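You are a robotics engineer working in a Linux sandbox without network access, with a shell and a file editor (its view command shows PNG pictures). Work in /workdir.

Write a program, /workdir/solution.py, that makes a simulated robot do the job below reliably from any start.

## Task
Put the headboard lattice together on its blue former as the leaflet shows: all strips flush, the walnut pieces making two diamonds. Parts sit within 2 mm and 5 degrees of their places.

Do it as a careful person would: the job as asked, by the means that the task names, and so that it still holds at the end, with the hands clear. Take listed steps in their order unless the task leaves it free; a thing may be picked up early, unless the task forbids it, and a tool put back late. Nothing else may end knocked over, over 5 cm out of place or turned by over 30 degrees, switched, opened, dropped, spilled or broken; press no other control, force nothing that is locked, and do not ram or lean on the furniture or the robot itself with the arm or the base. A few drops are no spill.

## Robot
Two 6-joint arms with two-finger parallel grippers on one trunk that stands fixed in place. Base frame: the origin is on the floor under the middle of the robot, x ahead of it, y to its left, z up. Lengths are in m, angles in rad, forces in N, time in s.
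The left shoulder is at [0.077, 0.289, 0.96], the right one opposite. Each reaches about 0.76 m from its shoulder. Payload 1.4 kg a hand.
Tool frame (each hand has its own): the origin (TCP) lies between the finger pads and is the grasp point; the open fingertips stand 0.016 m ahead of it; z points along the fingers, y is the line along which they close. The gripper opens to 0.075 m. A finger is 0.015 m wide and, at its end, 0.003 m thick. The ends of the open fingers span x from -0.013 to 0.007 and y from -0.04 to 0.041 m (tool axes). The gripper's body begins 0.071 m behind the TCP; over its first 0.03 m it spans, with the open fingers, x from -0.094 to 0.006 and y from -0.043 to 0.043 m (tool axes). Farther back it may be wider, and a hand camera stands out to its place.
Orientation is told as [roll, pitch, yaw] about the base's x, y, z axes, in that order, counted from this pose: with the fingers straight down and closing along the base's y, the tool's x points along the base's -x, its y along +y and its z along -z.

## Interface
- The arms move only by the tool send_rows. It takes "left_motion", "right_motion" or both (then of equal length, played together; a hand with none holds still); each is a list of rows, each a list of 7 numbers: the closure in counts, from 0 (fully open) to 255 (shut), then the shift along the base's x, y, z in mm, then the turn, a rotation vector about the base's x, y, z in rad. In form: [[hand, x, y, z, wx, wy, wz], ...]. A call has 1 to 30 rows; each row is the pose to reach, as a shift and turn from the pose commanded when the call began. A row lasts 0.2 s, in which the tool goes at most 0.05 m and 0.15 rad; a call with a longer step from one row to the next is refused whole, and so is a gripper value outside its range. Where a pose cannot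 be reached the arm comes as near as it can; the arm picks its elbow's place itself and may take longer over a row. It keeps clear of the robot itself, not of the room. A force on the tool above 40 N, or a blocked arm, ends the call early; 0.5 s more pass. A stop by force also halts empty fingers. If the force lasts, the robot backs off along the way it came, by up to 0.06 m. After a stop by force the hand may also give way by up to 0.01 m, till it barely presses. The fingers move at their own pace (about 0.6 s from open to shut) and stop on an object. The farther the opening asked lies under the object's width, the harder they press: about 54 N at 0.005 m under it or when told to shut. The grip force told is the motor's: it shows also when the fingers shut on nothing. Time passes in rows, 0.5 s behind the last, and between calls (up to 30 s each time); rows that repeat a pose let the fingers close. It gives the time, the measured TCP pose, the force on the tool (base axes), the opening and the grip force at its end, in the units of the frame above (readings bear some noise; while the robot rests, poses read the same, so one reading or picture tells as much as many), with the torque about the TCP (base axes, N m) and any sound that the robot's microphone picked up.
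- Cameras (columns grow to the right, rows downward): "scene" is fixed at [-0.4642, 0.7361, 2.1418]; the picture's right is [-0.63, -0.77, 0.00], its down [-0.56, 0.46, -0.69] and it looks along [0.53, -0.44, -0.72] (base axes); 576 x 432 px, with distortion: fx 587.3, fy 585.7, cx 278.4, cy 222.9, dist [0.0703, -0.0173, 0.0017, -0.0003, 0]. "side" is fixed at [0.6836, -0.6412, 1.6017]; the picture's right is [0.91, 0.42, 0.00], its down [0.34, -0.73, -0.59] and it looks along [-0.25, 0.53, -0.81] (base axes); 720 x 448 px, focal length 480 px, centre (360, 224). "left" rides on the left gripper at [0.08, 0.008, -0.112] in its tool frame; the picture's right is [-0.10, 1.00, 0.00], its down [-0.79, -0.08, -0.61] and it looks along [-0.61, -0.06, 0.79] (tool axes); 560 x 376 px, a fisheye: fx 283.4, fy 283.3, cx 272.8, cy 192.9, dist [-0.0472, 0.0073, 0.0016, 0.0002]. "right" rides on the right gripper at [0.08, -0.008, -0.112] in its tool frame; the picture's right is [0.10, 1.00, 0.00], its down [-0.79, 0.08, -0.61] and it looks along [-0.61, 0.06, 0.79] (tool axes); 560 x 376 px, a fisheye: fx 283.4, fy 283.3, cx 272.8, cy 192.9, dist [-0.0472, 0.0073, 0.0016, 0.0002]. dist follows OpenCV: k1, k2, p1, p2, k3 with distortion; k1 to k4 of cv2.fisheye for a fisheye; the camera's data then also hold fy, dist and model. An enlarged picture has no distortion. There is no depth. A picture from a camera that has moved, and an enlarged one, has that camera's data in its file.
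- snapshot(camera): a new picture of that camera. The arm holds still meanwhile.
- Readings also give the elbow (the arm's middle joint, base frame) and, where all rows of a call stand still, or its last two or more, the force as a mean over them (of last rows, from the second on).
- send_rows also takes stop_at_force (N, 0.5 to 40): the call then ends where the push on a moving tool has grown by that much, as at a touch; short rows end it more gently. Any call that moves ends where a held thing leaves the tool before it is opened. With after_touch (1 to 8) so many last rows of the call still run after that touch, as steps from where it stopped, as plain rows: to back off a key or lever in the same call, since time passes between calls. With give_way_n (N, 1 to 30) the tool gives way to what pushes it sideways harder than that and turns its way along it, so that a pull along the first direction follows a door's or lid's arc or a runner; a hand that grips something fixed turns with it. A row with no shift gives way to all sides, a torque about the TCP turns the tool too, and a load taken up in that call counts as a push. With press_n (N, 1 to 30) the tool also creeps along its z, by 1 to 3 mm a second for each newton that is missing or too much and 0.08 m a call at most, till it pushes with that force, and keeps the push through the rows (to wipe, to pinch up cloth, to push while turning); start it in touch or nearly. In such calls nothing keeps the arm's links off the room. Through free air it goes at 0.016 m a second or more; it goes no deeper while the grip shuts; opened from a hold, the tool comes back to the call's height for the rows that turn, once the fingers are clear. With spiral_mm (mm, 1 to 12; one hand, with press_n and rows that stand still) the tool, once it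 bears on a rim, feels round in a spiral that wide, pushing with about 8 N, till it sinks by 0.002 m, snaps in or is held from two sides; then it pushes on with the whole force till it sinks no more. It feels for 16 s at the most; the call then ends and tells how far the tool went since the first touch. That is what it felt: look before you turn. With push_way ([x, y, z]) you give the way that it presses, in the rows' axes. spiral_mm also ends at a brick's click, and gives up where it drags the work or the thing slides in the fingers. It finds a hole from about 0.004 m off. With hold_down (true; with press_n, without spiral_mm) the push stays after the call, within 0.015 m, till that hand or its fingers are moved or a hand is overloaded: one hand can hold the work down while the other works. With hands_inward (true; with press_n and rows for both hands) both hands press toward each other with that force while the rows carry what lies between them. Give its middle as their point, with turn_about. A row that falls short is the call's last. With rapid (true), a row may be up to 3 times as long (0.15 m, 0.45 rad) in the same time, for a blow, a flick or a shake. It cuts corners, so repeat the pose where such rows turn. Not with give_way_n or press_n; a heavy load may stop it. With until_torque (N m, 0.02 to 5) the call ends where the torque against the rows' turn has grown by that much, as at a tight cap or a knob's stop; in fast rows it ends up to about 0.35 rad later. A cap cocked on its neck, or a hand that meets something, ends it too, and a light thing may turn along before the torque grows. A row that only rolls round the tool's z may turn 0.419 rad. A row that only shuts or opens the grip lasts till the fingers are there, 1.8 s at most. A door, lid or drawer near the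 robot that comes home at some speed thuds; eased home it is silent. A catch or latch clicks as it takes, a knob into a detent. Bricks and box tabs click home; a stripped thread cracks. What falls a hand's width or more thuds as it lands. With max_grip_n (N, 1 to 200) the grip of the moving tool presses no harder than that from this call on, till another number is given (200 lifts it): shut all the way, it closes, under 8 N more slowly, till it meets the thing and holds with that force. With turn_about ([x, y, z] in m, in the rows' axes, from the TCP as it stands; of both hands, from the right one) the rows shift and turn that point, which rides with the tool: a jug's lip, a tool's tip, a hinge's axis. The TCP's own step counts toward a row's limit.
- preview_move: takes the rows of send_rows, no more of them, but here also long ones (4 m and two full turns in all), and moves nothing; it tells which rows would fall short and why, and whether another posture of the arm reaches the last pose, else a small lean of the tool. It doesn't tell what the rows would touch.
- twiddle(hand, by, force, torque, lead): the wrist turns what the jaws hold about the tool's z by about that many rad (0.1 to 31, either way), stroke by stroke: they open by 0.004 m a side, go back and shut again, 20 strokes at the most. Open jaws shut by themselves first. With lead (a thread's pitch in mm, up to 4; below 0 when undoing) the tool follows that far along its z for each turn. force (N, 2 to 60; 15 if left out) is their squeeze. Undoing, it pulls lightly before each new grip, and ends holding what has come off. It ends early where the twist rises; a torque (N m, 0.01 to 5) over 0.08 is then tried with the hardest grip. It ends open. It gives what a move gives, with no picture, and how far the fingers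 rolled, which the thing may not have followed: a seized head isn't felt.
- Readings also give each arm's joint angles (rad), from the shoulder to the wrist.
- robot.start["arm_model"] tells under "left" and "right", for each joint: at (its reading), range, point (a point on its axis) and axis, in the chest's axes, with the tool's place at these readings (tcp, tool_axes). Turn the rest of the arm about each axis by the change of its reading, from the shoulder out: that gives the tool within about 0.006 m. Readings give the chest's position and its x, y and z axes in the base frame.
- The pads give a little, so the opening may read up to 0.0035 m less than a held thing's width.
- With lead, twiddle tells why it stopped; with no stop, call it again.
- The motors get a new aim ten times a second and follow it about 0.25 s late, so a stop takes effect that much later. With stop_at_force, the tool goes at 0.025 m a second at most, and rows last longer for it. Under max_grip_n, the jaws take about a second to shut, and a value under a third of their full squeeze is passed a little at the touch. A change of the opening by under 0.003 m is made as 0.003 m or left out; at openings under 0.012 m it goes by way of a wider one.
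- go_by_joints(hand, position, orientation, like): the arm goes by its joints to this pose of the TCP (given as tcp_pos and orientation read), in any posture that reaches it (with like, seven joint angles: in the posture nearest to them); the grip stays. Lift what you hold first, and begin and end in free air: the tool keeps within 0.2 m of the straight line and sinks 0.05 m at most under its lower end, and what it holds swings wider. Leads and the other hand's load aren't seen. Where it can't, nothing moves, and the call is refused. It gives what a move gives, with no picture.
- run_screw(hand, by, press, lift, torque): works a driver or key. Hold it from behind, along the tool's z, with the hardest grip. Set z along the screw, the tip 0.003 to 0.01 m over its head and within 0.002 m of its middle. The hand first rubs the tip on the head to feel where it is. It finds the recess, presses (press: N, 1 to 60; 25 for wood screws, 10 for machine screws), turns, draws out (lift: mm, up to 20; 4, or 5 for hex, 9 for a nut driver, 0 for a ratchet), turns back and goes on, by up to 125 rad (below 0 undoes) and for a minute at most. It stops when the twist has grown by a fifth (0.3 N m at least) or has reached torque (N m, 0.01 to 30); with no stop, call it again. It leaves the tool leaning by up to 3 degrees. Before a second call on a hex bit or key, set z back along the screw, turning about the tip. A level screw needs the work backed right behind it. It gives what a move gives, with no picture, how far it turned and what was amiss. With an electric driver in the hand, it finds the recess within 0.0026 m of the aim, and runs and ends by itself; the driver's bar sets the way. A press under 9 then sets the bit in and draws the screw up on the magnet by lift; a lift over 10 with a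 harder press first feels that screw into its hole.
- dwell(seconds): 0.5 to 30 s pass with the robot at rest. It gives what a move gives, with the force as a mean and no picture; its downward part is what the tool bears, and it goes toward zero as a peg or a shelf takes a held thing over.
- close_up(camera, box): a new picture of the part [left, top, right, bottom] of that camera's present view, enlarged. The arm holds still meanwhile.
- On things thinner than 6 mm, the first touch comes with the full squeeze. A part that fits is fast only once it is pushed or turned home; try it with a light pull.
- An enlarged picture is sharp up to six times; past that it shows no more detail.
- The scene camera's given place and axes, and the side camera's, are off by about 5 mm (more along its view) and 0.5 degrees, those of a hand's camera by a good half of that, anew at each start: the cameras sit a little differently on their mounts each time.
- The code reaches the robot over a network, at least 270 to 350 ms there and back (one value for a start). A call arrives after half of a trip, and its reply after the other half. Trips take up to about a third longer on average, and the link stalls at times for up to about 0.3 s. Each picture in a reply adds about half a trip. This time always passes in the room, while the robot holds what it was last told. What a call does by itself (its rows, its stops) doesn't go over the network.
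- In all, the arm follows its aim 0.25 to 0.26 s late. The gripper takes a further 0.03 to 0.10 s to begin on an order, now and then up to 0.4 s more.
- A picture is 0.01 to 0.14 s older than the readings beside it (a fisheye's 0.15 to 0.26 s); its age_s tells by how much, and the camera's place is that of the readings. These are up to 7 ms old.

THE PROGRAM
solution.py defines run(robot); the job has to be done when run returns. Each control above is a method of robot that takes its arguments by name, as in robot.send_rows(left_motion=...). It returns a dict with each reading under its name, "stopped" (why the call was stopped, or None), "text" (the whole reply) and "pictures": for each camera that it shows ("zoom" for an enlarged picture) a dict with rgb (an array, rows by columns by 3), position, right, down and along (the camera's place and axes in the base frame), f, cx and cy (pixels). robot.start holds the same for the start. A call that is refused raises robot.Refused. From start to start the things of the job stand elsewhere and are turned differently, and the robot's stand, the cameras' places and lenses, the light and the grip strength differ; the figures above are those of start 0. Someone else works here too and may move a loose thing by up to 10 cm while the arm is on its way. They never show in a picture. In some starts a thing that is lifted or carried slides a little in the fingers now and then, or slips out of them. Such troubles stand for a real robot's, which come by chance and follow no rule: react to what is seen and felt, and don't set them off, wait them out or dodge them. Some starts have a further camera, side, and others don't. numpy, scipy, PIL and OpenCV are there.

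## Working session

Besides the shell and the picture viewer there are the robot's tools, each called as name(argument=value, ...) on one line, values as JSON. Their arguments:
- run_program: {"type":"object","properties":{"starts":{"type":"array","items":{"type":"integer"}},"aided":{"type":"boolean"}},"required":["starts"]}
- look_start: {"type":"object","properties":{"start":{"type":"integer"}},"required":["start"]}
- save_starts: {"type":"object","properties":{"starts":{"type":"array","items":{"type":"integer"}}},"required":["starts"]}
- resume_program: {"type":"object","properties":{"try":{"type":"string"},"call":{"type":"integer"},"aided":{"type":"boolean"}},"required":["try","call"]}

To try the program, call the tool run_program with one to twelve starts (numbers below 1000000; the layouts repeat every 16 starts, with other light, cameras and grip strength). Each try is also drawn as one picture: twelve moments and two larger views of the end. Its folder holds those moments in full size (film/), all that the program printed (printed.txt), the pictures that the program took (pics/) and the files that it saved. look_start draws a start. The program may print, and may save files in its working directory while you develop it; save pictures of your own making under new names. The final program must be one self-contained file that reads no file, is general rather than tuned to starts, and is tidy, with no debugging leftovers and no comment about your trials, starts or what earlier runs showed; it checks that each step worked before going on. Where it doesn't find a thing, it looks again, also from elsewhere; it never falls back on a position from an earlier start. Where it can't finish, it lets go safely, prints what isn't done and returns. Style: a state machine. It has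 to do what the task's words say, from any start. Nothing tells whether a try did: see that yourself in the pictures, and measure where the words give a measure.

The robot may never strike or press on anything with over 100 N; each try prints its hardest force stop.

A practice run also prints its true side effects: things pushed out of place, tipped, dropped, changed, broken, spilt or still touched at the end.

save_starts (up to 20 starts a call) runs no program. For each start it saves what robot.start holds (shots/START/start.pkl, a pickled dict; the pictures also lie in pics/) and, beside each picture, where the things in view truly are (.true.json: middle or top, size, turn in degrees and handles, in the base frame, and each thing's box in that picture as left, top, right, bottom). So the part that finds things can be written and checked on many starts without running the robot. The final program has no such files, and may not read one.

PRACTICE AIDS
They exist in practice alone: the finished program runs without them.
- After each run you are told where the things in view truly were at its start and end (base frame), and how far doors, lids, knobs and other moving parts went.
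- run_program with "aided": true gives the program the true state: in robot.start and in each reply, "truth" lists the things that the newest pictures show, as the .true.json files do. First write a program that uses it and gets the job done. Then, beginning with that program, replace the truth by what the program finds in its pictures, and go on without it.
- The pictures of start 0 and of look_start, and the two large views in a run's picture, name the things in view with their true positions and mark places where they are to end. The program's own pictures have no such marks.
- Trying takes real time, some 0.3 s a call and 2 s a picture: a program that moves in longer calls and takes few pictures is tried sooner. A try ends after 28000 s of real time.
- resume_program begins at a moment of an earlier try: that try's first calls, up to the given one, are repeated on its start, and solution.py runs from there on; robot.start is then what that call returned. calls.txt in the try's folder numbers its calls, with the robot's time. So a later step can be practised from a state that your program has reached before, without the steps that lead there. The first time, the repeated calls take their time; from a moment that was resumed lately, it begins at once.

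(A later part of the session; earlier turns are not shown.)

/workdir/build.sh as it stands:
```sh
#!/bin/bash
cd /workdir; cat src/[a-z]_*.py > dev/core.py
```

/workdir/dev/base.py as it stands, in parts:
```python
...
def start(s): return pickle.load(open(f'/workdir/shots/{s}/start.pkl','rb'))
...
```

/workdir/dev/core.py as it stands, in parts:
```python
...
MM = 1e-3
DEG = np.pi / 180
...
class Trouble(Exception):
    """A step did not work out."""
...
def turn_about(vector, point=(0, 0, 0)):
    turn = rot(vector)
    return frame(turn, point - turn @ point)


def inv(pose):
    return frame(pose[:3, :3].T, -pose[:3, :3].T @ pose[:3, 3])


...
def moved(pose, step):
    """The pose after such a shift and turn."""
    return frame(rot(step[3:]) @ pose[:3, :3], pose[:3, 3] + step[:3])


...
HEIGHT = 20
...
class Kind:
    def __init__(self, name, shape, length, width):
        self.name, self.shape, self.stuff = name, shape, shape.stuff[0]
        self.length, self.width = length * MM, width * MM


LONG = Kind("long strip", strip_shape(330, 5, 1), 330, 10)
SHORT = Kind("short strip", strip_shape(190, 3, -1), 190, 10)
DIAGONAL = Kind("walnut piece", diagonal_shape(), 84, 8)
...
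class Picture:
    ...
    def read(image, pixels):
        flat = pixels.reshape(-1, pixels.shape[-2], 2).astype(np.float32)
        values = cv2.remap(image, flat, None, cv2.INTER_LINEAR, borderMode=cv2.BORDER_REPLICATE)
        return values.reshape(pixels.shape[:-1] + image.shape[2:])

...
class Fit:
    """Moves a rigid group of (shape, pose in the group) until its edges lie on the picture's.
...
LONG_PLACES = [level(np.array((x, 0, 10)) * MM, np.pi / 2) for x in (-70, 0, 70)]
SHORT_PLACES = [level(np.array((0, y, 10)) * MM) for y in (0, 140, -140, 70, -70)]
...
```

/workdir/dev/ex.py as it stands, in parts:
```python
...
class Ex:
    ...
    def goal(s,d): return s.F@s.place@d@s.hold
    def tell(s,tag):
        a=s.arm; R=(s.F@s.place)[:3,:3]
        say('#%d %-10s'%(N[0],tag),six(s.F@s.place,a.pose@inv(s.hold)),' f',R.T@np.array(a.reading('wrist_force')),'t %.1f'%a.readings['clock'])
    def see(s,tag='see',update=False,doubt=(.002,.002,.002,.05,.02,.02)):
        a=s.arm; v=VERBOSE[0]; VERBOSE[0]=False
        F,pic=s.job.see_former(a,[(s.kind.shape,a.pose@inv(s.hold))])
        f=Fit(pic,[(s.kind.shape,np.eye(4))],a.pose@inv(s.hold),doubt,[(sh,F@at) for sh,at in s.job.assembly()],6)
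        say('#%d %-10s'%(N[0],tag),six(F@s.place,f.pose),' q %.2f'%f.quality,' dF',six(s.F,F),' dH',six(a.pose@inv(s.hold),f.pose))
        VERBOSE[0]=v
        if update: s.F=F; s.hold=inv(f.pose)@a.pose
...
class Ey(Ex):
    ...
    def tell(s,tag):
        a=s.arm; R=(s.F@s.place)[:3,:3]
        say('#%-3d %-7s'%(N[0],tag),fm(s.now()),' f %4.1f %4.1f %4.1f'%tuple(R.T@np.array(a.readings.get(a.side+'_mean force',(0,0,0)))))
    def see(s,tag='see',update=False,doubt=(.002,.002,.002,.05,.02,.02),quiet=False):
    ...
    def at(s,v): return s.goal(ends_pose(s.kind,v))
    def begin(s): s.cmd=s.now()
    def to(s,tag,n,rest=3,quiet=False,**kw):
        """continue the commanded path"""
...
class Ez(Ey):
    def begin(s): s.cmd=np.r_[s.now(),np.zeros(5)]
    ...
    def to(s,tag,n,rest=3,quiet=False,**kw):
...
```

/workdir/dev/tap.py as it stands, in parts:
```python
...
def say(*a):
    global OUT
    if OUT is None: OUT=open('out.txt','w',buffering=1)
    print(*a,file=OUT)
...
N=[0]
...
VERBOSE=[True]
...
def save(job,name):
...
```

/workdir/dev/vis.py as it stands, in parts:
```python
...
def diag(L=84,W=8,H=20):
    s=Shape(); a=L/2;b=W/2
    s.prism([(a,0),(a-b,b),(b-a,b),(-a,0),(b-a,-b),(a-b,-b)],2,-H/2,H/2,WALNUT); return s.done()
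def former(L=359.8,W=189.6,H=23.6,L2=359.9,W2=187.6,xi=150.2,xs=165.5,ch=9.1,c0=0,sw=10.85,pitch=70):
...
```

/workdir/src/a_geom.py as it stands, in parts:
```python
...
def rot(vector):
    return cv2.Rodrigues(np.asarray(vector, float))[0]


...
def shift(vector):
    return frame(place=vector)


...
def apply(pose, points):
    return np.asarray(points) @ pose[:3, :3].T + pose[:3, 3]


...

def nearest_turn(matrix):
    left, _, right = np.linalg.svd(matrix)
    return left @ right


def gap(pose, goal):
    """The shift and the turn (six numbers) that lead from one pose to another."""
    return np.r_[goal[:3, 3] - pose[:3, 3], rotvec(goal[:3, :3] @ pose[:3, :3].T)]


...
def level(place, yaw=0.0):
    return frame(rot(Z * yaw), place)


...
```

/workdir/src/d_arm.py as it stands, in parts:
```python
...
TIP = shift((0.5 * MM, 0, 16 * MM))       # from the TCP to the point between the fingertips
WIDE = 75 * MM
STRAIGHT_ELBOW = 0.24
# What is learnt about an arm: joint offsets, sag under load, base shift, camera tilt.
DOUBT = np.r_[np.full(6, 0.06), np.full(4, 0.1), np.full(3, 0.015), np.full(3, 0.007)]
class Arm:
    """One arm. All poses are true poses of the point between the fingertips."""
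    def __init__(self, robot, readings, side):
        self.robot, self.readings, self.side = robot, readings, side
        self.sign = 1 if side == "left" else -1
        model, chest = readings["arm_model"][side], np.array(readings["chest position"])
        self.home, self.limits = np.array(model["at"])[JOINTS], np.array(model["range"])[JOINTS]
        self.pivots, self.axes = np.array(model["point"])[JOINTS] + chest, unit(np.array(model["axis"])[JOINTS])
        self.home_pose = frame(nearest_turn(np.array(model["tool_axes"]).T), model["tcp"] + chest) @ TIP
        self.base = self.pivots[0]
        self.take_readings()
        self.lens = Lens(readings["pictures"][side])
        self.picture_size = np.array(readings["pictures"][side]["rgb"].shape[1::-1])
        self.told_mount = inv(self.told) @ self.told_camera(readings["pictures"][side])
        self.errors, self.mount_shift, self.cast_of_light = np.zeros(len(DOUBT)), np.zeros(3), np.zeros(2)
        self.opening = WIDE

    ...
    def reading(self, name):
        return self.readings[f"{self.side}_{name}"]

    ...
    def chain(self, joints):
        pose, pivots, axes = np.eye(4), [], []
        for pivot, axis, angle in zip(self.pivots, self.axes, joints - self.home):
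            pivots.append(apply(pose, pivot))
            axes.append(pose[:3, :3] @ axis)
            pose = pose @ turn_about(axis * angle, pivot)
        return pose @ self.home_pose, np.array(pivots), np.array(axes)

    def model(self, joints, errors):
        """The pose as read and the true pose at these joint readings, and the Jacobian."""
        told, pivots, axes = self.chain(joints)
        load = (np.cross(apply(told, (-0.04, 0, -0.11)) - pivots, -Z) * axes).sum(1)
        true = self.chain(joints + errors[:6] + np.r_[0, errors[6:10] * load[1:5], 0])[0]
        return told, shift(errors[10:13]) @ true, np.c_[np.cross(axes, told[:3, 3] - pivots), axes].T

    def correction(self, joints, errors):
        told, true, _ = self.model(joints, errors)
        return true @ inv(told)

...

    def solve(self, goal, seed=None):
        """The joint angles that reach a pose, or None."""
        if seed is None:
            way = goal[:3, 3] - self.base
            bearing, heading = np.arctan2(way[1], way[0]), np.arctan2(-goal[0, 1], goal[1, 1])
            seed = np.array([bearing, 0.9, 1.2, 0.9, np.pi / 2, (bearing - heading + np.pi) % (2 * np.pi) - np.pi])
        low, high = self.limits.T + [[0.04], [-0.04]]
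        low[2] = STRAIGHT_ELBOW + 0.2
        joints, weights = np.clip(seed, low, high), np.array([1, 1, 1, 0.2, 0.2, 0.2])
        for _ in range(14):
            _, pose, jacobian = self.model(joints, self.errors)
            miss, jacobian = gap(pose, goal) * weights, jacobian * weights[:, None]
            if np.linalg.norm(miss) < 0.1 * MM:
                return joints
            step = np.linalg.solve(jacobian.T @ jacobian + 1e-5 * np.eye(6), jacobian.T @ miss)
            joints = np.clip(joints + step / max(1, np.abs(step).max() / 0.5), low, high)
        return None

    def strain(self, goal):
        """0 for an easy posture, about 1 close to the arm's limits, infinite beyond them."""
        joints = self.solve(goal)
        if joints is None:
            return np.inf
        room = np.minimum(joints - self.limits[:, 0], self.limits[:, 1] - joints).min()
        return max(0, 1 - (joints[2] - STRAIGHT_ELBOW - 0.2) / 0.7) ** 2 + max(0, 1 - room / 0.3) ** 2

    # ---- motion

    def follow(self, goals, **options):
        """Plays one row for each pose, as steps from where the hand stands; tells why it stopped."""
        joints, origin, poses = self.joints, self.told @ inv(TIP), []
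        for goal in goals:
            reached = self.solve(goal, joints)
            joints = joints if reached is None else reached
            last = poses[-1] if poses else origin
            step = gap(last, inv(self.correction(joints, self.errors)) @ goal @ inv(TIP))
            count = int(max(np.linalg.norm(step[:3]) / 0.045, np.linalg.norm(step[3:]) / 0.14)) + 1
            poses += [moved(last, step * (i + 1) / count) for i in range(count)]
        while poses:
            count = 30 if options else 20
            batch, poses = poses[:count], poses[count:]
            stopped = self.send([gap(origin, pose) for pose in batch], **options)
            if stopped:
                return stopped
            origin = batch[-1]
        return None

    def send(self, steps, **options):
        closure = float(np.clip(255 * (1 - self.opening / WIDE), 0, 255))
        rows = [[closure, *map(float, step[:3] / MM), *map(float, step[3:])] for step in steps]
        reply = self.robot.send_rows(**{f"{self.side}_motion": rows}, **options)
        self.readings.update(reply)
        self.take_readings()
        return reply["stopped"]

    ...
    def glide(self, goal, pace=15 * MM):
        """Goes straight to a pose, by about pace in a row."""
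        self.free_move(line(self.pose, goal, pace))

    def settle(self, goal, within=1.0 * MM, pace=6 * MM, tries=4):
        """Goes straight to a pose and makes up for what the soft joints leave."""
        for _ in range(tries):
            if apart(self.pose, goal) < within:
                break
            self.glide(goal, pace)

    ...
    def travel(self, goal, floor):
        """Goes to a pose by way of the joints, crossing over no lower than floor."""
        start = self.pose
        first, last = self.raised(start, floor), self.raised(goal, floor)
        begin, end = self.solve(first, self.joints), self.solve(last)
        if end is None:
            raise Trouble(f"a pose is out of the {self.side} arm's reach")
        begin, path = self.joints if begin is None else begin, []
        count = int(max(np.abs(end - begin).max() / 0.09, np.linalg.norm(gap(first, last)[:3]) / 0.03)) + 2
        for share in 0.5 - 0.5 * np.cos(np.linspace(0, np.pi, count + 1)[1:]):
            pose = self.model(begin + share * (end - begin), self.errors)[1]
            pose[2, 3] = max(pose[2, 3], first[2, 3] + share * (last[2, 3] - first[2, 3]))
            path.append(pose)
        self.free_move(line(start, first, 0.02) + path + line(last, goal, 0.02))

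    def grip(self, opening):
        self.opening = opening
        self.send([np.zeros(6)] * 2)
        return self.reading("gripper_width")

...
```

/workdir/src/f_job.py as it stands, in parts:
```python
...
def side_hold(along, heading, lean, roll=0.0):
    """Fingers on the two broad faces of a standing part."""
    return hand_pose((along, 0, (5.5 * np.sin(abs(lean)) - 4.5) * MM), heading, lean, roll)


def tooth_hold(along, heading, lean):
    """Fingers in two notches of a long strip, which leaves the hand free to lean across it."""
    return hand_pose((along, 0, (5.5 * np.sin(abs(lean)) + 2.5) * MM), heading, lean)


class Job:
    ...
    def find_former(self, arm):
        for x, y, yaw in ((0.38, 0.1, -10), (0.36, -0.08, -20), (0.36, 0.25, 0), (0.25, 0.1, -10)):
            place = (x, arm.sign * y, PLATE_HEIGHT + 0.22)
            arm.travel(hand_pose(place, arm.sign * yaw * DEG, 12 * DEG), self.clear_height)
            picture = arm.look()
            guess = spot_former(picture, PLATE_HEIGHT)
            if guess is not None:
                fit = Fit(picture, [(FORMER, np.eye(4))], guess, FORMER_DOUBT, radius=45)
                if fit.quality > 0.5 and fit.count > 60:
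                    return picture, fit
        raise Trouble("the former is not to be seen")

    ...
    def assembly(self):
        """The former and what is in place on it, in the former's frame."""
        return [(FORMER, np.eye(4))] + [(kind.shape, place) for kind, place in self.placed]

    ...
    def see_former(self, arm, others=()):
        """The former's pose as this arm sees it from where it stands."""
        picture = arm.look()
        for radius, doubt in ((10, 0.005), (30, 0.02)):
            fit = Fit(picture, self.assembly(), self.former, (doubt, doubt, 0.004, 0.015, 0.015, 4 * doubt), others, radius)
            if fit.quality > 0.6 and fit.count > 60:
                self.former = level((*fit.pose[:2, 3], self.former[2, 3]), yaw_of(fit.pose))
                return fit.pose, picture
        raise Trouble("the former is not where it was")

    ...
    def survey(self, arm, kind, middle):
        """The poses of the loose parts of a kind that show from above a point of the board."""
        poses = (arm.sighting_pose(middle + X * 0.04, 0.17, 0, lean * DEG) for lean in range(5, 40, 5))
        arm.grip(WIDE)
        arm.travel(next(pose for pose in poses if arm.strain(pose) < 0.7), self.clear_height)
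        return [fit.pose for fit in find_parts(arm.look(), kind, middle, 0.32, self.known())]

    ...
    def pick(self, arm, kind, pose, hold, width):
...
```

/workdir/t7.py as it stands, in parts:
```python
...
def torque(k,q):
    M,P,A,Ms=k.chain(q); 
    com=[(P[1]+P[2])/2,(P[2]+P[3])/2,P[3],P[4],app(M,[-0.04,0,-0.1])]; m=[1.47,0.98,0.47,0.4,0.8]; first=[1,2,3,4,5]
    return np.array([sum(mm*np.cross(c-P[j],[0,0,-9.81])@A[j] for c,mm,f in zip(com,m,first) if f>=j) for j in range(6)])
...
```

resume_program(try="010_start10", call=47)

```text
start 10: the program ran to its end; ended at 191 s after 49 calls; force stops 0; side effects: la long2 is still touched; picture: runs/016_start10/film.png
truly, at the start (base frame, m): long lattice strip middle [0.25, -0.05, 0.749], turned -90.0 degrees; long lattice strip middle [0.291, -0.05, 0.749], turned -90.0 degrees; long lattice strip middle [0.332, -0.05, 0.749], turned -90.0 degrees; short lattice strip middle [0.4, 0.166, 0.749], turned -90.0 degrees; short lattice strip middle [0.4, 0.206, 0.749], turned -90.0 degrees; short lattice strip middle [0.4, 0.246, 0.749], turned -90.0 degrees; short lattice strip middle [0.332, 0.289, 0.749], turned 97.0 degrees; short lattice strip middle [0.4, 0.326, 0.749], turned -90.0 degrees; walnut diagonal middle [0.302, -0.392, 0.749], turned 97.0 degrees; walnut diagonal middle [0.48, -0.424, 0.74], turned -7.0 degrees; walnut diagonal middle [0.238, -0.348, 0.749], turned 173.0 degrees; walnut diagonal middle [0.345, -0.358, 0.749], turned 72.0 degrees; walnut diagonal middle [0.268, -0.279, 0.749], turned -86.0 degrees; walnut diagonal middle [0.51, -0.285, 0.749], turned -86.0 degrees; walnut diagonal middle [0.387, -0.339, 0.749], turned -102.0 degrees; walnut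 diagonal middle [0.444, -0.252, 0.749], turned -177.0 degrees
truly, at the end (base frame, m): long lattice strip middle [0.25, -0.05, 0.749], turned -90.0 degrees; long lattice strip middle [0.291, -0.05, 0.749], turned -90.0 degrees; long lattice strip middle [0.39, -0.048, 0.794], turned -90.0 degrees; short lattice strip middle [0.4, 0.166, 0.749], turned -90.0 degrees; short lattice strip middle [0.4, 0.206, 0.749], turned -90.0 degrees; short lattice strip middle [0.4, 0.246, 0.749], turned -90.0 degrees; short lattice strip middle [0.332, 0.289, 0.749], turned 97.0 degrees; short lattice strip middle [0.4, 0.326, 0.749], turned -90.0 degrees; walnut diagonal middle [0.302, -0.392, 0.749], turned 97.0 degrees; walnut diagonal middle [0.48, -0.424, 0.74], turned -7.0 degrees; walnut diagonal middle [0.238, -0.348, 0.749], turned 173.0 degrees; walnut diagonal middle [0.345, -0.358, 0.749], turned 72.0 degrees; walnut diagonal middle [0.268, -0.279, 0.749], turned -86.0 degrees; walnut diagonal middle [0.51, -0.285, 0.749], turned -86.0 degrees; walnut diagonal middle [0.387, -0.339, 0.749], turned -102.0 degrees; walnut diagonal middle [0.444, -0.252, 0.749], turned -177.0 degrees
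```

```bash
cd /workdir && cat runs/016_start10/out.txt
```

```text
#8   see     x -3.0 A -3.5  15.9 B -3.8  28.8 r -6.2  q 0.86  dF -0.7 -0.1 -0.1  dH 0.1 0.1
#10  sweepA  x -4.2 A  0.0   1.6 B -1.9  16.7 r -6.2  f -0.8 -3.2 -0.0
#11  along   x  2.9 A -1.6   0.9 B -3.8  11.6 r -4.0  f -2.7 -0.8 -0.1
#12  see     x  0.3 A -0.8   0.4 B -1.9  12.7 r -4.0  q 0.87  dF 1.0 2.9 -0.6  dH 0.1 0.2
#13  downB   x  4.1 A -1.0   0.7 B -1.8   2.1 r -3.6  f -1.7  0.9  1.4
#14  sweepB  x  2.7 A  0.9   0.7 B  2.3   0.3 r -3.2  f -0.8 -0.6  2.7
#15  home    x  4.4 A -0.2   0.8 B -1.0  -4.1 r -0.3  f  0.8  1.7  4.8
#16  see     x  0.5 A -0.6   0.1 B -0.2   0.4 r -0.4  q 0.89  dF 0.2 3.8 -1.8  dH 0.4 0.4

#24  see     x -3.2 A -3.0  15.5 B -3.1  27.3 r -6.3  q 0.86  dF 0.1 0.3 -0.4  dH 0.1 0.2
#26  sweepA  x -4.9 A -0.1   1.7 B -1.2  16.0 r -6.2  f -0.3 -1.8 -0.3
#27  along   x  3.5 A -0.9   2.9 B -2.0   8.9 r -3.8  f -1.4  1.4  0.3
#28  see     x  0.5 A -0.8   2.1 B -0.5  10.6 r -3.9  q 0.87  dF 0.7 3.3 -0.7  dH 0.0 0.2
#29  downB   x  4.3 A -0.6   1.2 B -1.5   1.9 r -3.2  f -3.3 -0.7  0.7
#30  sweepB  x  3.0 A  0.5   0.9 B  2.1  -0.0 r -3.0  f -1.4 -0.9  1.9
#31  home    x  4.6 A -0.4   0.4 B -0.3  -3.0 r -0.1  f  0.7  1.6  4.8
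#32  see     x  0.4 A -0.6   0.1 B -0.3   0.4 r -0.0  q 0.89  dF -0.3 4.1 -1.5  dH 0.1 0.1

#40  see     x -2.3 A -0.9  15.7 B -2.4  26.1 r -6.0  q 0.86  dF 0.3 0.3 -0.2  dH 0.1 0.0
#42  sweepA  x -4.8 A  0.2   0.4 B -0.8  16.5 r -6.0  f -0.1 -2.1 -0.6
#43  along   x  3.4 A -1.2   0.9 B -2.3  10.3 r -3.6  f -1.5  2.2  0.5
#44  see     x  0.3 A -0.8   0.1 B -0.7  11.7 r -3.7  q 0.88  dF 0.8 3.5 -0.5  dH 0.1 0.4
#45  downB   x  4.5 A -0.8   1.0 B -1.5   2.4 r -3.4  f -3.0 -0.0  1.8
#46  sweepB  x  3.7 A  0.1   0.6 B  1.6   1.0 r -3.4  f -2.2 -1.0  3.2
#47  home    x  4.7 A -0.5   0.1 B -0.2  -2.9 r -0.4  f  1.2  2.5  5.7
#48  see     x  0.5 A -0.6   0.1 B -0.2   0.4 r -0.2  q 0.89  dF -0.2 4.2 -1.9  dH 0.0 0.1
```

```bash
cd /workdir && cp -r src src_v1 && python3 - <<'EOF'
import re
s=open('src/d_arm.py').read()
old=s[s.index('    def solve(self, goal, seed=None):'):s.index('    # ---- motion')]
new='''    def true_angles(self, goal):
        """The joints' true angles at a pose, or None where the arm is too short."""
        (_, shoulder, _, elbow_end, _, _), (up, pitch, _, _, sway, spin) = self.pivots, self.axes
        finger = self.home_pose[:3, 2]
        wrist = goal[:3, 3] - self.errors[10:13] - goal[:3, 2] * self.hand_length - self.base
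        home_wrist = self.home_pose[:3, 3] - finger * self.hand_length - self.base
        swing = angle_about(up, home_wrist, wrist)
        turn, wrist = rot(-swing * up) @ goal[:3, :3], rot(-swing * up) @ wrist
        tilt = angle_about(pitch, finger, turn[:, 2])
        turn = rot(-tilt * pitch) @ turn
        side = angle_about(sway, finger, turn[:, 2])
        roll = angle_about(spin, self.home_pose[:3, 1], rot(-side * sway) @ turn[:, 1])
        span = wrist + self.base - shoulder - rot(tilt * pitch) @ (home_wrist + self.base - elbow_end)
        upper, lower = np.diff(self.pivots[1:4], axis=0)
        cosine = (span @ span - upper @ upper - lower @ lower) / (2 * np.sqrt((upper @ upper) * (lower @ lower)))
        if abs(cosine) > np.cos(LEAST_BEND):
            return None
        bend = np.arccos(cosine) - angle_about(pitch, upper, lower)
        lift = angle_about(pitch, upper + rot(bend * pitch) @ lower, span)
        angles = self.home + (swing, lift, bend, tilt - lift - bend, side, roll)
        middle = self.limits.mean(1)
        return (angles - middle + np.pi) % (2 * np.pi) - np.pi + middle

    def solve(self, goal):
        """The joint readings at a pose, or None."""
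        angles = self.true_angles(goal)
        if angles is None:
            return None
        joints = angles - self.slack(angles - self.errors[:6], self.errors)
        return joints if (np.abs(joints - self.limits.mean(1)) < np.diff(self.limits).ravel() / 2 - 0.04).all() else None

    def strain(self, goal):
        """0 for an easy posture, about 1 close to the arm's limits, infinite beyond them."""
        angles = self.true_angles(goal)
        room = 0 if angles is None else np.abs(angles - self.errors[:6] - self.limits.mean(1)) - np.diff(self.limits).ravel() / 2
        room = -np.max(room)
        if room < 0.07:
            return np.inf
        return max(0, 1 - (angles[2] - STRAIGHT_ELBOW - LEAST_BEND) / 0.7) ** 2 + max(0, 1.2 - room / 0.3) ** 2

    def deflection(self, wrench):
        """By how much a command has to lie beyond the hand for it to push with this force and torque."""
        jacobian = self.model(self.joints, self.errors)[2]
        return jacobian @ (jacobian.T @ wrench / STIFFNESS)

'''
s=s.replace(old,new)
old=s[s.index('    def model(self, joints, errors):'):s.index('    def correction(')]
new='''    def slack(self, joints, errors, links=None):
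        """How far the joints truly stand from their readings."""
        told, pivots, axes = links or self.chain(joints)
        load = (np.cross(apply(told, (-0.04, 0, -0.11)) - pivots, -Z) * axes).sum(1)
        return errors[:6] + np.r_[0, errors[6:10] * load[1:5], 0]

    def model(self, joints, errors):
        """The pose as read and the true pose at these joint readings, and the Jacobian."""
        told, pivots, axes = links = self.chain(joints)
        true = self.chain(joints + self.slack(joints, errors, links))[0]
        return told, shift(errors[10:13]) @ true, np.c_[np.cross(axes, told[:3, 3] - pivots), axes].T

'''
s=s.replace(old,new)
s=s.replace("STRAIGHT_ELBOW = 0.24\n","STRAIGHT_ELBOW, LEAST_BEND = 0.24, 0.2\nSTIFFNESS = np.array([80, 80, 80, 10, 10, 10])     # of the joints, N m / rad\n")
s=s.replace("        self.base = self.pivots[0]\n","        self.base = self.pivots[0]\n        self.hand_length = (self.home_pose[:3, 3] - self.pivots[4]) @ self.home_pose[:3, 2]\n")
s=s.replace("self.solve(goal, joints)","self.solve(goal)").replace("self.solve(first, self.joints)","self.solve(first)")
open('src/d_arm.py','w').write(s)
g=open('src/a_geom.py').read()
g=g.replace('''def nearest_turn(''','''def angle_about(axis, start, end):
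    """The turn about an axis that brings one direction toward another."""
    return np.arctan2(np.linalg.det([axis, start, end]), start @ end - (axis @ start) * (axis @ end))


def nearest_turn(''')
open('src/a_geom.py','w').write(g)
EOF
./build.sh; cat > t11.py <<'EOF'
import sys,time; sys.path.insert(0,'dev')
from core import *
import pickle
np.set_printoptions(precision=3,suppress=True,linewidth=200)
rng=np.random.default_rng(0)
for st in (0,1,10,13):
  s=pickle.load(open('shots/%d/start.pkl'%st,'rb'))
  for side in ('left','right'):
    arm=Arm(None,dict(s),side); arm.errors=rng.normal(size=16)*DOUBT*.5; E=[];Q=[];t=0
    for i in range(200):
        q=np.array([rng.uniform(-1,1),rng.uniform(0,1.4),rng.uniform(.6,2),rng.uniform(-1,1.4),rng.uniform(.6,2.5),rng.uniform(-1.9,1.9)])
        P=arm.model(q,arm.errors)[1]
        if np.hypot(*(P[:2,3]-P[:2,2]*.18-arm.base[:2]))<0.15 or (P[0,3]-P[0,2]*.18)<0.1: continue
        t0=time.time(); arm.strain(P); t+=time.time()-t0; r=arm.solve(P)
        if r is None: print('none',q); continue
        E.append(gap(P,arm.model(r,arm.errors)[1])); Q.append(r-q)
    print(st,side,np.abs(E).max(0),np.abs(Q).max(0),'%.2f ms'%(t/len(E)*1e3),arm.hand_length, arm.home[2]-angle_about(arm.axes[1],*np.diff(arm.pivots[1:4],axis=0)))
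EOF
python3 t11.py
```

```text
none [ 0.726  0.758  1.02   0.014  0.654 -1.428]
none [-0.403  0.941  0.879  1.261  1.294 -1.499]
none [-0.114  1.303  0.657  0.757  1.767 -1.792]
none [ 0.831  0.178  0.703 -0.831  2.251  0.509]
none [ 0.18   0.975  0.791 -0.25   1.96   1.524]
none [0.883 0.367 0.617 0.159 0.947 1.792]
none [0.328 0.924 0.719 0.397 1.998 1.123]
none [ 0.375  0.821  0.761  0.606  0.613 -1.205]
none [ 0.645  0.242  1.792  1.134  0.743 -1.864]
none [ 0.292  0.28   0.648  1.369  2.153 -1.43 ]
none [-0.992  0.932  1.674 -0.216  2.227 -1.899]
none [-0.035  0.851  0.73  -0.419  2.128  1.293]
none [-0.754  0.899  0.842  0.977  1.894  1.671]
none [ 0.71   0.15   1.007  0.896  1.122 -1.62 ]
none [-0.417  0.375  0.669 -0.361  0.726 -1.742]
none [ 0.105  0.257  0.704  1.2    0.883 -1.54 ]
none [-0.376  1.059  1.     0.843  0.633 -1.407]
none [ 0.745  1.344  0.648 -0.68   2.182  0.71 ]
0 left [0.072 0.083 0.059 0.001 0.001 0.   ] [0.223 0.307 0.636 0.325 0.187 0.218] 0.17 ms 0.1822831286435763 0.24030830702296369
none [-0.588  1.297  1.059  0.401  0.796  1.886]
none [-0.083  0.434  0.605  0.24   1.309  1.456]
none [-0.525  0.123  0.673 -0.466  0.758 -1.328]
none [-0.008  1.119  0.968 -0.663  2.441  1.417]
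none [0.748 0.668 0.649 0.783 2.101 1.767]
none [0.987 0.053 0.761 0.154 1.966 1.621]
none [ 0.806  0.829  1.868 -0.002  2.066  1.893]
none [ 0.402  0.151  0.668  0.575  2.44  -1.656]
none [0.979 0.128 0.831 0.924 1.809 1.702]
none [-0.597  1.358  1.015  0.741  1.907  1.608]
none [ 0.53   0.543  0.667  0.575  0.623 -1.701]
none [-0.574  1.28   0.765 -0.465  2.326  1.068]
none [-0.509  1.009  0.858  1.126  2.304  1.021]
none [ 0.772  0.423  0.673  1.18   1.696 -1.733]
none [-0.663  1.167  1.059  0.147  0.652 -1.342]
none [0.629 0.946 0.607 0.828 1.791 1.702]
none [-0.236  0.438  0.712  0.88   1.687 -1.606]
none [0.825 1.177 0.732 0.643 1.534 1.223]
none [ 0.145  0.498  0.907  0.739  0.944 -1.302]
none [-0.983  0.491  0.82   0.121  2.323  0.788]
none [ 0.429  1.06   0.943  0.795  1.575 -1.721]
none [ 0.721  0.702  0.725  0.749  1.444 -1.586]
none [ 0.288  0.933  0.666 -0.005  1.897  1.532]
none [0.892 0.536 1.407 1.242 0.686 1.81 ]
none [-0.283  1.291  0.799  1.039  1.371 -1.171]
none [0.353 0.077 1.401 0.848 1.677 1.88 ]
none [-0.728  0.374  1.973  0.696  1.974  1.81 ]
0 right [0.082 0.095 0.052 0.    0.    0.   ] [0.279 0.315 0.57  0.361 0.241 0.287] 0.16 ms 0.18224671521244667 0.2398575712859512
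none [ 0.551  0.198  0.718 -0.43   0.878 -0.977]
none [-0.269  1.231  0.64   1.1    1.47   0.929]
none [ 0.291  0.02   0.792  0.962  0.71  -1.74 ]
none [ 0.854  1.298  1.175  0.286  0.728 -1.719]
none [ 0.002  1.217  0.718 -0.024  2.335  1.255]
none [0.477 0.995 0.611 0.046 2.29  0.844]
none [0.592 1.137 0.795 1.22  1.529 1.57 ]
none [0.387 1.299 0.699 0.401 1.615 1.3  ]
none [-0.208  0.331  1.073  0.335  0.728 -1.641]
none [-0.227  0.052  0.941  0.474  0.983 -1.753]
none [-0.2    0.59   0.823 -0.032  1.299 -1.355]
none [-0.703  1.352  0.696 -0.703  2.437  1.711]
none [-0.653  0.645  0.781  0.862  1.875 -1.714]
none [0.679 0.406 0.629 0.757 2.427 1.5  ]
none [0.313 0.908 0.937 0.118 1.24  1.821]
none [-0.569  0.624  0.675  0.943  1.713  1.619]
none [ 0.111  1.36   0.616  0.719  0.987 -1.769]
none [-0.823  0.439  0.724 -0.092  0.755 -1.269]
none [ 0.949  1.383  0.69   0.433  0.622 -1.544]
none [ 0.593  0.631  0.646 -0.125  0.657 -0.888]
none [-0.197  0.04   0.943  1.268  2.327 -1.406]
none [-0.901  0.996  0.847 -0.286  2.498  1.456]
none [0.346 0.086 0.772 1.336 0.734 1.301]
none [-0.132  1.347  0.665  1.314  0.778  1.009]
none [-0.553  0.845  0.667  1.331  2.492 -1.363]
none [0.682 0.308 0.965 1.076 1.28  1.795]
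none [-0.256  0.179  0.873  0.962  1.099 -1.677]
none [-0.897  0.783  0.687  0.977  2.07  -1.333]
1 left [0.089 0.092 0.057 0.    0.    0.   ] [0.225 0.281 0.504 0.334 0.22  0.236] 0.17 ms 0.18228500096101408 0.23962250447512523
none [-0.136  0.06   0.803 -0.031  1.055 -1.188]
none [ 0.884  0.048  0.707  0.813  1.426 -1.337]
none [-0.302  1.089  0.713  0.887  0.959  1.536]
none [ 0.65   1.148  0.659 -0.95   0.735 -0.592]
none [-0.349  1.165  0.825  0.238  1.242 -1.738]
none [-0.721  1.021  0.771  0.423  2.496  1.673]
none [0.968 0.307 0.863 0.748 1.089 1.726]
none [ 0.636  1.342  0.943  1.285  1.488 -1.712]
none [-0.971  0.134  1.372  1.384  2.178  1.771]
none [0.848 0.565 1.11  0.958 0.836 1.885]
none [0.958 1.126 0.949 0.92  0.71  1.846]
none [ 0.466  0.207  0.773 -0.165  0.814 -1.779]
none [-0.884  0.922  0.909  1.176  2.477 -1.722]
none [ 0.401  0.787  1.25   1.333  2.152 -1.858]
1 right [0.086 0.1   0.055 0.    0.    0.   ] [0.256 0.251 0.489 0.348 0.246 0.273] 0.17 ms 0.1822880900960944 0.24032096196577624
none [ 0.244  0.464  0.661  0.289  0.925 -1.296]
none [-0.111  0.099  0.7    0.377  2.413  1.395]
none [-0.24   0.993  0.755  0.324  0.673 -1.357]
none [-0.176  1.122  1.934 -0.421  1.109 -1.894]
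none [0.221 1.174 0.712 0.635 2.049 1.532]
none [-0.538  0.46   0.723 -0.168  1.137 -1.834]
none [-0.449  0.991  0.668  0.98   1.861 -1.16 ]
none [-0.421  0.672  0.79   0.768  0.748 -1.304]
none [-0.278  0.666  1.029  1.35   1.418 -1.691]
none [ 0.297  0.623  1.483  1.322  2.132 -1.869]
none [-0.568  0.322  0.744  0.574  1.309  1.485]
none [-0.748  0.681  0.65   0.831  1.335  1.635]
10 left [0.092 0.096 0.053 0.    0.    0.   ] [0.3   0.299 0.656 0.383 0.188 0.3  ] 0.17 ms 0.18233554965162033 0.2400711659430741
none [-0.271  1.134  0.665  0.006  1.943  0.807]
none [-0.436  1.022  0.62   0.336  2.435  0.567]
none [ 0.133  0.799  0.627 -0.943  0.77  -0.42 ]
none [0.921 0.197 0.674 1.331 1.369 1.732]
none [-0.335  0.525  0.675 -0.142  0.807 -1.879]
none [-0.781  0.836  0.667  0.857  1.959  0.811]
none [ 0.303  0.974  0.697  0.751  2.224 -1.509]
none [ 0.824  0.345  1.042  1.244  1.923 -1.819]
none [-0.096  0.319  0.858  0.63   1.256 -1.47 ]
none [ 0.164  0.53   0.855  0.661  1.443 -1.361]
none [ 0.301  1.13   0.762  1.389  1.187 -1.65 ]
none [-0.604  1.077  0.886  0.783  1.784 -1.683]
none [ 0.45   1.387  0.785 -0.422  0.646 -0.691]
none [ 0.082  1.087  0.997  0.299  0.636 -1.42 ]
none [-0.162  1.16   0.679  1.031  1.801 -1.572]
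none [-0.908  0.72   0.905 -0.358  2.281  1.477]
10 right [0.081 0.075 0.056 0.    0.    0.   ] [0.171 0.327 0.697 0.446 0.171 0.192] 0.17 ms 0.18231708518445225 0.2401411198001635
none [-0.633  1.343  1.691  0.605  0.982 -1.843]
none [-0.445  1.19   1.253  0.863  2.453 -1.859]
none [ 0.849  0.225  0.688  0.212  1.854 -1.63 ]
none [ 0.131  0.37   1.018  0.404  1.076 -1.611]
none [ 0.759  0.932  1.988  0.816  2.479 -1.828]
none [ 0.65   0.437  0.962  1.097  1.877 -1.693]
none [0.168 0.307 1.037 1.136 1.1   1.881]
none [-0.094  1.189  0.773  1.079  1.937  1.472]
none [ 0.622  0.099  0.63   0.386  2.08  -1.498]
none [ 0.451  1.146  1.5    1.345  2.445 -1.862]
none [-0.017  1.259  0.981  0.983  2.482 -1.79 ]
none [ 0.943  1.319  0.629  0.898  2.328 -1.647]
none [-0.647  0.233  0.691 -0.534  2.222  0.546]
none [0.749 0.556 0.664 1.395 0.83  0.971]
none [ 0.042  0.913  0.926  0.311  1.377 -1.893]
13 left [0.082 0.092 0.045 0.001 0.001 0.   ] [0.231 0.231 0.506 0.321 0.222 0.26 ] 0.16 ms 0.18222095807575572 0.24050611095075558
none [ 0.402  1.003  0.688  0.323  0.98  -1.553]
none [ 0.792  1.132  0.726  0.378  1.812 -1.78 ]
none [ 0.365  0.044  0.635 -0.889  2.162  0.098]
none [ 0.22   0.944  1.021  1.236  2.196 -1.384]
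none [0.293 1.35  0.643 0.462 2.341 1.151]
none [ 0.634  0.523  0.661  0.057  0.648 -1.481]
none [-0.04   0.993  1.624  0.683  0.7    1.76 ]
none [-0.231  0.651  0.611 -0.363  2.219  1.405]
none [ 0.485  0.045  0.826  0.234  0.702 -0.78 ]
none [ 0.764  0.281  0.803  0.751  1.365 -1.821]
none [ 0.615  0.561  0.62  -0.776  0.99  -0.743]
none [ 0.676  0.41   0.711  0.261  1.185 -1.661]
13 right [0.099 0.115 0.048 0.    0.    0.   ] [0.278 0.226 0.443 0.313 0.246 0.323] 0.16 ms 0.18223386161266134 0.24016179105400903
```

```bash
cd /workdir && python3 - <<'EOF'
s=open('src/d_arm.py').read()
s=s.replace("        self.hand_length = (self.home_pose[:3, 3] - self.pivots[4]) @ self.home_pose[:3, 2]\n","        self.wrist = self.pivots[5] + self.axes[5] * ((self.pivots[4] - self.pivots[5]) @ self.axes[5])\n")
s=s.replace("""        wrist = goal[:3, 3] - self.errors[10:13] - goal[:3, 2] * self.hand_length - self.base
        home_wrist = self.home_pose[:3, 3] - finger * self.hand_length - self.base
        swing = angle_about(up, home_wrist, wrist)
""","""        wrist = apply(goal @ inv(self.home_pose), self.wrist) - self.errors[10:13] - self.base
        swing = angle_about(up, self.wrist - self.base, wrist)
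""").replace("(home_wrist + self.base - elbow_end)","(self.wrist - elbow_end)")
open('src/d_arm.py','w').write(s)
EOF
./build.sh; sed -i "s/print('none',q); continue/continue/; s/,arm.hand_length.*/,len(E))/" t11.py; python3 t11.py
```

```text
0 left [0.001 0.    0.001 0.001 0.001 0.   ] [0.    0.001 0.001 0.    0.    0.   ] 0.15 ms 200
0 right [0. 0. 0. 0. 0. 0.] [0. 0. 0. 0. 0. 0.] 0.16 ms 200
1 left [0. 0. 0. 0. 0. 0.] [0. 0. 0. 0. 0. 0.] 0.16 ms 200
1 right [0. 0. 0. 0. 0. 0.] [0. 0. 0. 0. 0. 0.] 0.16 ms 200
10 left [0. 0. 0. 0. 0. 0.] [0. 0. 0. 0. 0. 0.] 0.17 ms 200
10 right [0. 0. 0. 0. 0. 0.] [0. 0. 0. 0. 0. 0.] 0.16 ms 200
13 left [0.    0.    0.001 0.001 0.001 0.   ] [0.    0.    0.001 0.    0.    0.   ] 0.17 ms 200
13 right [0. 0. 0. 0. 0. 0.] [0. 0. 0. 0. 0. 0.] 0.16 ms 200
```

```bash
cd /workdir && cat >> dev/ex.py <<'EOF'
def seat_long(job,arm,place,hold):
    e=Ez(job,arm,LONG,place,hold)
    h=np.array((-3,-2.5,16,-3,28,-6.))
    arm.travel(e.at(h+(0,0,8,0,8,0)),job.clear_height-0.02); e.see(update=True,quiet=True)
    arm.settle(e.at(h),1.5*MM); e.see(update=True); e.begin()
    e.to('down',6,x=-3,yA=-2.5,yB=-3,zA=8,zB=20,fzA=-1,quiet=True)
    e.to('sweepA',10,yA=2,zA=5,fyA=1.2,quiet=True); 
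    e.to('along',10,x=0.5,yA=0,zA=2,zB=16,r=-3,fyA=0,fzA=-0.5,fx=2.5,quiet=True)
    e.to('downB',8,zB=9,fzB=-1.2,quiet=True)
    e.to('sweepB',12,yB=2,zB=6,fyB=1.5,quiet=True)
    e.to('home',8,yB=0,zA=0,zB=0,r=0,fyB=0,fzA=-2,fzB=-2)
    e.to('ease',5,x=0,fx=0,fzA=-.5,fzB=-.5); e.see()
    arm.grip(0.0655); e.tell('open'); arm.glide(shift(Z*0.04)@arm.pose)
    job.placed.append((LONG,place))
EOF
cat > solution.py <<'EOF'
import sys; sys.path.insert(0,'/workdir/dev')
from ex import *
@guard
def run(robot):
    job=load(robot,'/workdir/runs/010_start10/state_held.pkl'); arm=job.left
    for a in job.arms: a.wrist=a.pivots[5]+a.axes[5]*((a.pivots[4]-a.pivots[5])@a.axes[5])
    seat_long(job,arm,LONG_PLACES[0],job.hold)
    VERBOSE[0]=False
    poses=job.survey(arm,LONG,job.board+(-0.17,0.03,0))
    for i,pose in enumerate(sorted(poses,key=lambda p:-p[0,3])):
        if pose[1,0]<0: pose=pose@level((0,0,0),np.pi)
        hold=job.pick(arm,LONG,pose,tooth_hold(0.035,-np.pi/2,(10+10*i)*DEG),0.0595)
        seat_long(job,arm,LONG_PLACES[i+1],hold)
    save(job,'longs')
    poses=job.survey(arm,SHORT,job.board+(-0.06,0.28,0))
    pose=min(poses,key=lambda p:p[1,3])
    if pose[0,0]<0: pose=pose@level((0,0,0),np.pi)
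    hold=job.pick(arm,SHORT,pose,shift(Z*0.004)@side_hold(-0.035,0,25*DEG),0.010)
    say('width',arm.reading('gripper_width'))
    e=Ez(job,arm,SHORT,SHORT_PLACES[0],hold)
    arm.travel(e.at((0,0,35,0,35,0)),job.clear_height-0.01); VERBOSE[0]=True; e.see(update=True)
    job.hold=e.hold; job.shorts=poses; save(job,'short')
EOF
```

```text
(no output)
```

resume_program(try="010_start10", call=47)

```text
start 10: the program crashed; ended at 153 s after 32 calls; force stops 0; side effects: la long1 is still touched; picture: runs/017_start10/film.png
truly, at the start (base frame, m): long lattice strip middle [0.25, -0.05, 0.749], turned -90.0 degrees; long lattice strip middle [0.291, -0.05, 0.749], turned -90.0 degrees; long lattice strip middle [0.332, -0.05, 0.749], turned -90.0 degrees; short lattice strip middle [0.4, 0.166, 0.749], turned -90.0 degrees; short lattice strip middle [0.4, 0.206, 0.749], turned -90.0 degrees; short lattice strip middle [0.4, 0.246, 0.749], turned -90.0 degrees; short lattice strip middle [0.332, 0.289, 0.749], turned 97.0 degrees; short lattice strip middle [0.4, 0.326, 0.749], turned -90.0 degrees; walnut diagonal middle [0.302, -0.392, 0.749], turned 97.0 degrees; walnut diagonal middle [0.48, -0.424, 0.74], turned -7.0 degrees; walnut diagonal middle [0.238, -0.348, 0.749], turned 173.0 degrees; walnut diagonal middle [0.345, -0.358, 0.749], turned 72.0 degrees; walnut diagonal middle [0.268, -0.279, 0.749], turned -86.0 degrees; walnut diagonal middle [0.51, -0.285, 0.749], turned -86.0 degrees; walnut diagonal middle [0.387, -0.339, 0.749], turned -102.0 degrees; walnut diagonal middle [0.444, -0.252, 0.749], turned -177.0 degrees
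truly, at the end (base frame, m): long lattice strip middle [0.25, -0.05, 0.749], turned -90.0 degrees; long lattice strip middle [0.461, -0.059, 0.814], turned -90.0 degrees; long lattice strip middle [0.384, -0.034, 0.779], turned -91.0 degrees; short lattice strip middle [0.4, 0.166, 0.749], turned -90.0 degrees; short lattice strip middle [0.4, 0.206, 0.749], turned -90.0 degrees; short lattice strip middle [0.4, 0.246, 0.749], turned -90.0 degrees; short lattice strip middle [0.332, 0.289, 0.749], turned 97.0 degrees; short lattice strip middle [0.4, 0.326, 0.749], turned -90.0 degrees; walnut diagonal middle [0.302, -0.392, 0.749], turned 97.0 degrees; walnut diagonal middle [0.48, -0.424, 0.74], turned -7.0 degrees; walnut diagonal middle [0.238, -0.348, 0.749], turned 173.0 degrees; walnut diagonal middle [0.345, -0.358, 0.749], turned 72.0 degrees; walnut diagonal middle [0.268, -0.279, 0.749], turned -86.0 degrees; walnut diagonal middle [0.51, -0.285, 0.749], turned -86.0 degrees; walnut diagonal middle [0.387, -0.339, 0.749], turned -101.0 degrees; walnut diagonal middle [0.444, -0.252, 0.749], turned -177.0 degrees
Traceback (most recent call last):
  File "/workdir/dev/tap.py", line 41, in run
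    try: fn(Tap(robot))
         ~~^^^^^^^^^^^^
  File "solution.py", line 13, in run
    seat_long(job,arm,LONG_PLACES[i+1],hold)
    ~~~~~~~~~^^^^^^^^^^^^^^^^^^^^^^^^^^^^^^^
  File "/workdir/dev/ex.py", line 79, in seat_long
    arm.travel(e.at(h+(0,0,8,0,8,0)),job.clear_height-0.02); e.see(update=True,quiet=True)
                                                             ~~~~~^^^^^^^^^^^^^^^^^^^^^^^^
  File "/workdir/dev/ex.py", line 41, in see
    F,pic=s.job.see_former(a,[(s.kind.shape,a.pose@inv(s.hold))])
          ~~~~~~~~~~~~~~~~^^^^^^^^^^^^^^^^^^^^^^^^^^^^^^^^^^^^^^^
  File "/workdir/dev/core.py", line 889, in see_former
    raise Trouble("the former is not where it was")
core.Trouble: the former is not where it was
```

```bash
cd /workdir && cat runs/017_start10/out.txt; tail -1 runs/017_start10/calls.txt; head -2 runs/017_start10/calls.txt
```

```text
#7   see     x -2.8 A -1.2  13.5 B -0.8  24.1 r -6.2  q 0.85  dF 0.8 0.5 1.0  dH 0.0 0.3
#13  home    x 16.1 A  5.6   9.5 B 10.4  -2.9 r  1.4  f  3.0  2.2  5.3
#14  ease    x 13.1 A  7.0   9.5 B 12.1  -0.9 r  2.1  f  2.5  0.4  3.5
#15  see     x 15.2 A  5.6  10.1 B 10.1   0.5 r  2.0  q 0.86  dF -1.9 -2.2 -0.8  dH 0.4 0.5
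#16  open    x 10.9 A  6.2   8.2 B  8.3  -0.1 r  1.6  f  1.8  0.7  2.2
#20 found long strip 2.4s [289 -52 749 y89 up1.0 q0.92] [248 -51 749 y89 up1.0 q0.87]
Traceback (most recent call last):
  File "/workdir/dev/tap.py", line 41, in run
    try: fn(Tap(robot))
         ~~^^^^^^^^^^^^
  File "solution.py", line 13, in run
    seat_long(job,arm,LONG_PLACES[i+1],hold)
    ~~~~~~~~~^^^^^^^^^^^^^^^^^^^^^^^^^^^^^^^
  File "/workdir/dev/ex.py", line 79, in seat_long
    arm.travel(e.at(h+(0,0,8,0,8,0)),job.clear_height-0.02); e.see(update=True,quiet=True)
                                                             ~~~~~^^^^^^^^^^^^^^^^^^^^^^^^
  File "/workdir/dev/ex.py", line 41, in see
    F,pic=s.job.see_former(a,[(s.kind.shape,a.pose@inv(s.hold))])
          ~~~~~~~~~~~~~~~~^^^^^^^^^^^^^^^^^^^^^^^^^^^^^^^^^^^^^^^
  File "/workdir/dev/core.py", line 889, in see_former
    raise Trouble("the former is not where it was")
core.Trouble: the former is not where it was

79 152.8 s snapshot
1 4.3 s send_rows
2 6.6 s send_rows
```

```bash
cd /workdir && cat > src/e_seat.py <<'EOF'


# ---------------------------------------------------------------- seating by touch

class Seating:
    """Guides a held part into its place, along the walls that it meets.

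    A stance tells, in the place's frame (mm, degrees, N), where the part's underside is meant to be and how
    hard it is to push: x along it, ya, za and yb, zb at its two bearing points a and b, and its roll.
    signs mirrors the frame, which chooses the end that goes in first and the side that it comes from.
    """

    NAMES = ("x", "ya", "za", "yb", "zb", "roll", "fx", "fya", "fza", "fyb", "fzb")

    def __init__(self, arm, kind, place, hold, signs):
        self.arm, self.kind, self.place, self.hold = arm, kind, place, hold
        self.mirror = np.diag([*signs, 1.0, 1.0])
        self.points = np.array([(side * kind.bearing, 0, -HEIGHT / 2 * MM) for side in (1, -1)])
        self.stance = np.zeros(len(self.NAMES))

    def hand_at(self, stance):
        x, ya, za, yb, zb = np.array(stance[:5]) * MM
        slope, foot = np.array([0, zb - za, ya - yb]) / (2 * self.kind.bearing), self.points.mean(0)
        pose = shift((x, (ya + yb) / 2, (za + zb) / 2)) @ turn_about(slope, foot) @ turn_about(X * stance[5] * DEG, foot)
        return self.place @ self.mirror @ pose @ self.mirror @ self.hold

    def now(self):
        """The stance that the readings tell."""
        pose = self.mirror @ inv(self.place) @ self.arm.pose @ inv(self.hold) @ self.mirror
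        a, b = (apply(pose, self.points) - self.points) / MM
        values = ((a[0] + b[0]) / 2, *a[1:], *b[1:], np.arctan2(pose[2, 1], pose[2, 2]) / DEG, 0, 0, 0, 0, 0)
        return dict(zip(self.NAMES, values))

    def command(self, stance):
        hand = self.hand_at(stance)
        forces = np.array([stance[6:9], (0, *stance[9:])]) @ (self.place @ self.mirror)[:3, :3].T
        levers = apply(hand @ inv(self.hold) @ self.mirror, self.points) - hand[:3, 3]
        return moved(hand, self.arm.deflection(np.r_[forces.sum(0), np.cross(levers, forces).sum(0)]))

    def start(self):
        self.stance = np.array(list(self.now().values()))

    def play(self, *moves):
        """Plays moves of (rows, changes of the stance) in one go; returns the stance reached."""
        path = [self.command(self.stance)]
        for rows, changes in moves:
            begin, end = self.stance, self.stance.copy()
            end[[self.NAMES.index(name) for name in changes]] = list(changes.values())
            path += [self.command(stance) for stance in np.linspace(begin, end, rows + 1)[1:]]
            self.stance = end
        self.arm.play(path + path[-1:] * 2)
        return self.now()
EOF
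git mv 2>/dev/null; mv src/e_cal.py src/d_cal.py 2>/dev/null; mv src/d_arm.py src/c_warm.py; mv src/c_warm.py src/d_arm.py; mv src/d_cal.py src/e_cal.py; ls src
python3 - <<'EOF'
s=open('src/d_arm.py').read()
s=s.replace('''    def send(self, steps''','''    def play(self, path):
        """Plays a path of commands whose first pose stands for the present command."""
        turn = inv(self.correction(self.joints, self.errors))
        poses = [turn @ pose @ inv(TIP) for pose in path]
        for first in range(0, len(poses) - 1, 30):
            stopped = self.send([gap(poses[first], pose) for pose in poses[first + 1:first + 31]])
            if stopped:
                raise Trouble(f"the {self.side} arm was stopped: {stopped}")

    def send(self, steps''')
open('src/d_arm.py','w').write(s)
s=open('src/b_shapes.py').read()
s=s.replace("def __init__(self, name, shape, length, width):","def __init__(self, name, shape, length, width, bearing):").replace("self.length, self.width = length * MM, width * MM","self.length, self.width, self.bearing = length * MM, width * MM, bearing * MM")
s=s.replace("330, 10)","330, 10, 165)").replace("190, 10)","190, 10, 70)").replace("84, 8)","84, 8, 42)")
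open('src/b_shapes.py','w').write(s)
s=open('src/f_job.py').read()
s=s.replace("if fit.quality > 0.6 and fit.count > 60:\n                self.former =","if fit.quality > 0.5 and fit.count > 60:\n                self.former =")
open('src/f_job.py','w').write(s)
EOF
./build.sh
cat > dev/ex.py <<'EOF'
from tap import *
from core import *
fm=lambda d:'x%5.1f A%5.1f %5.1f B%5.1f %5.1f r%5.1f'%tuple(list(d.values())[:6])
class S(Seating):
    loud=True
    def __init__(s,job,arm,kind,at,hold,signs):
        super().__init__(arm,kind,job.former@at,hold,signs); s.job,s.at=job,at
    def p(s,tag,*moves):
        r=s.play(*moves); a=s.arm; R=(s.place@s.mirror)[:3,:3]
        if s.loud: say('#%-3d %-7s'%(N[0],tag),fm(r),' f %4.1f %4.1f %4.1f'%tuple(R.T@np.array(a.readings.get(a.side+'_mean force',(0,0,0)))))
        return r
    def see(s,tag='see',update=False,doubt=(.002,.002,.002,.05,.03,.02),quiet=False):
        a=s.arm; v=VERBOSE[0]; VERBOSE[0]=False
        P=a.pose@inv(s.hold); F0=s.place@inv(s.at)
        F,pic=s.job.see_former(a,[(s.kind.shape,P)])
        f=Fit(pic,[(s.kind.shape,np.eye(4))],a.pose@inv(s.hold),doubt,[(sh,F@at) for sh,at in s.job.assembly()],6)
        old=s.place,s.hold; s.place,s.hold=F@s.at,inv(f.pose)@a.pose; r=s.now()
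        if not quiet: say('#%-3d %-7s'%(N[0],tag),fm(r),' q %.2f'%f.quality,' dF %.1f %.1f %.1f'%tuple(gap(F0,F)[:3]/MM),' dH %.1f %.1f'%(np.linalg.norm(gap(P,f.pose)[:3])/MM,np.linalg.norm(gap(P,f.pose)[3:])/DEG))
        VERBOSE[0]=v
        if not update: s.place,s.hold=old
        return r
def seat_long(job,arm,place,hold,signs=(1,1)):
    e=S(job,arm,LONG,place,hold,signs)
    arm.travel(e.hand_at((-5,-5,24,-5,36,-6)),job.clear_height-0.02); e.see(update=True); e.start()
    e.p('hover',(5,dict(x=-5,ya=-5,za=16,yb=-5,zb=28,roll=-6))); e.start()
    e.p('A',(6,dict(x=-5,ya=-5,za=8,yb=-5,zb=20,roll=-6,fza=-1)),(14,dict(ya=2,za=5,fya=1.2)))
    e.p('along',(10,dict(x=0.5,ya=0,za=2,zb=16,roll=-4,fya=0,fza=-0.5,fx=2.5)))
    e.p('B',(8,dict(zb=9,fzb=-1.2)),(14,dict(yb=2,zb=6,fyb=1.5)))
    e.p('home',(8,dict(yb=0,za=0,zb=0,roll=0,fyb=0,fza=-2,fzb=-2)),(5,dict(x=0,fx=0,fza=-.5,fzb=-.5))); e.see()
    arm.grip(0.0655); arm.glide(shift(Z*0.04)@arm.pose)
    job.placed.append((LONG,place))
EOF
python3 - <<'EOF'
s=open('solution.py').read()
s=s.replace("e=Ez(job,arm,SHORT,SHORT_PLACES[0],hold)","e=S(job,arm,SHORT,SHORT_PLACES[0],hold,(1,1))").replace("e.at(","e.hand_at(")
open('solution.py','w').write(s)
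EOF
```

```text
a_geom.py
b_shapes.py
c_vision.py
d_arm.py
e_cal.py
e_seat.py
f_job.py
```

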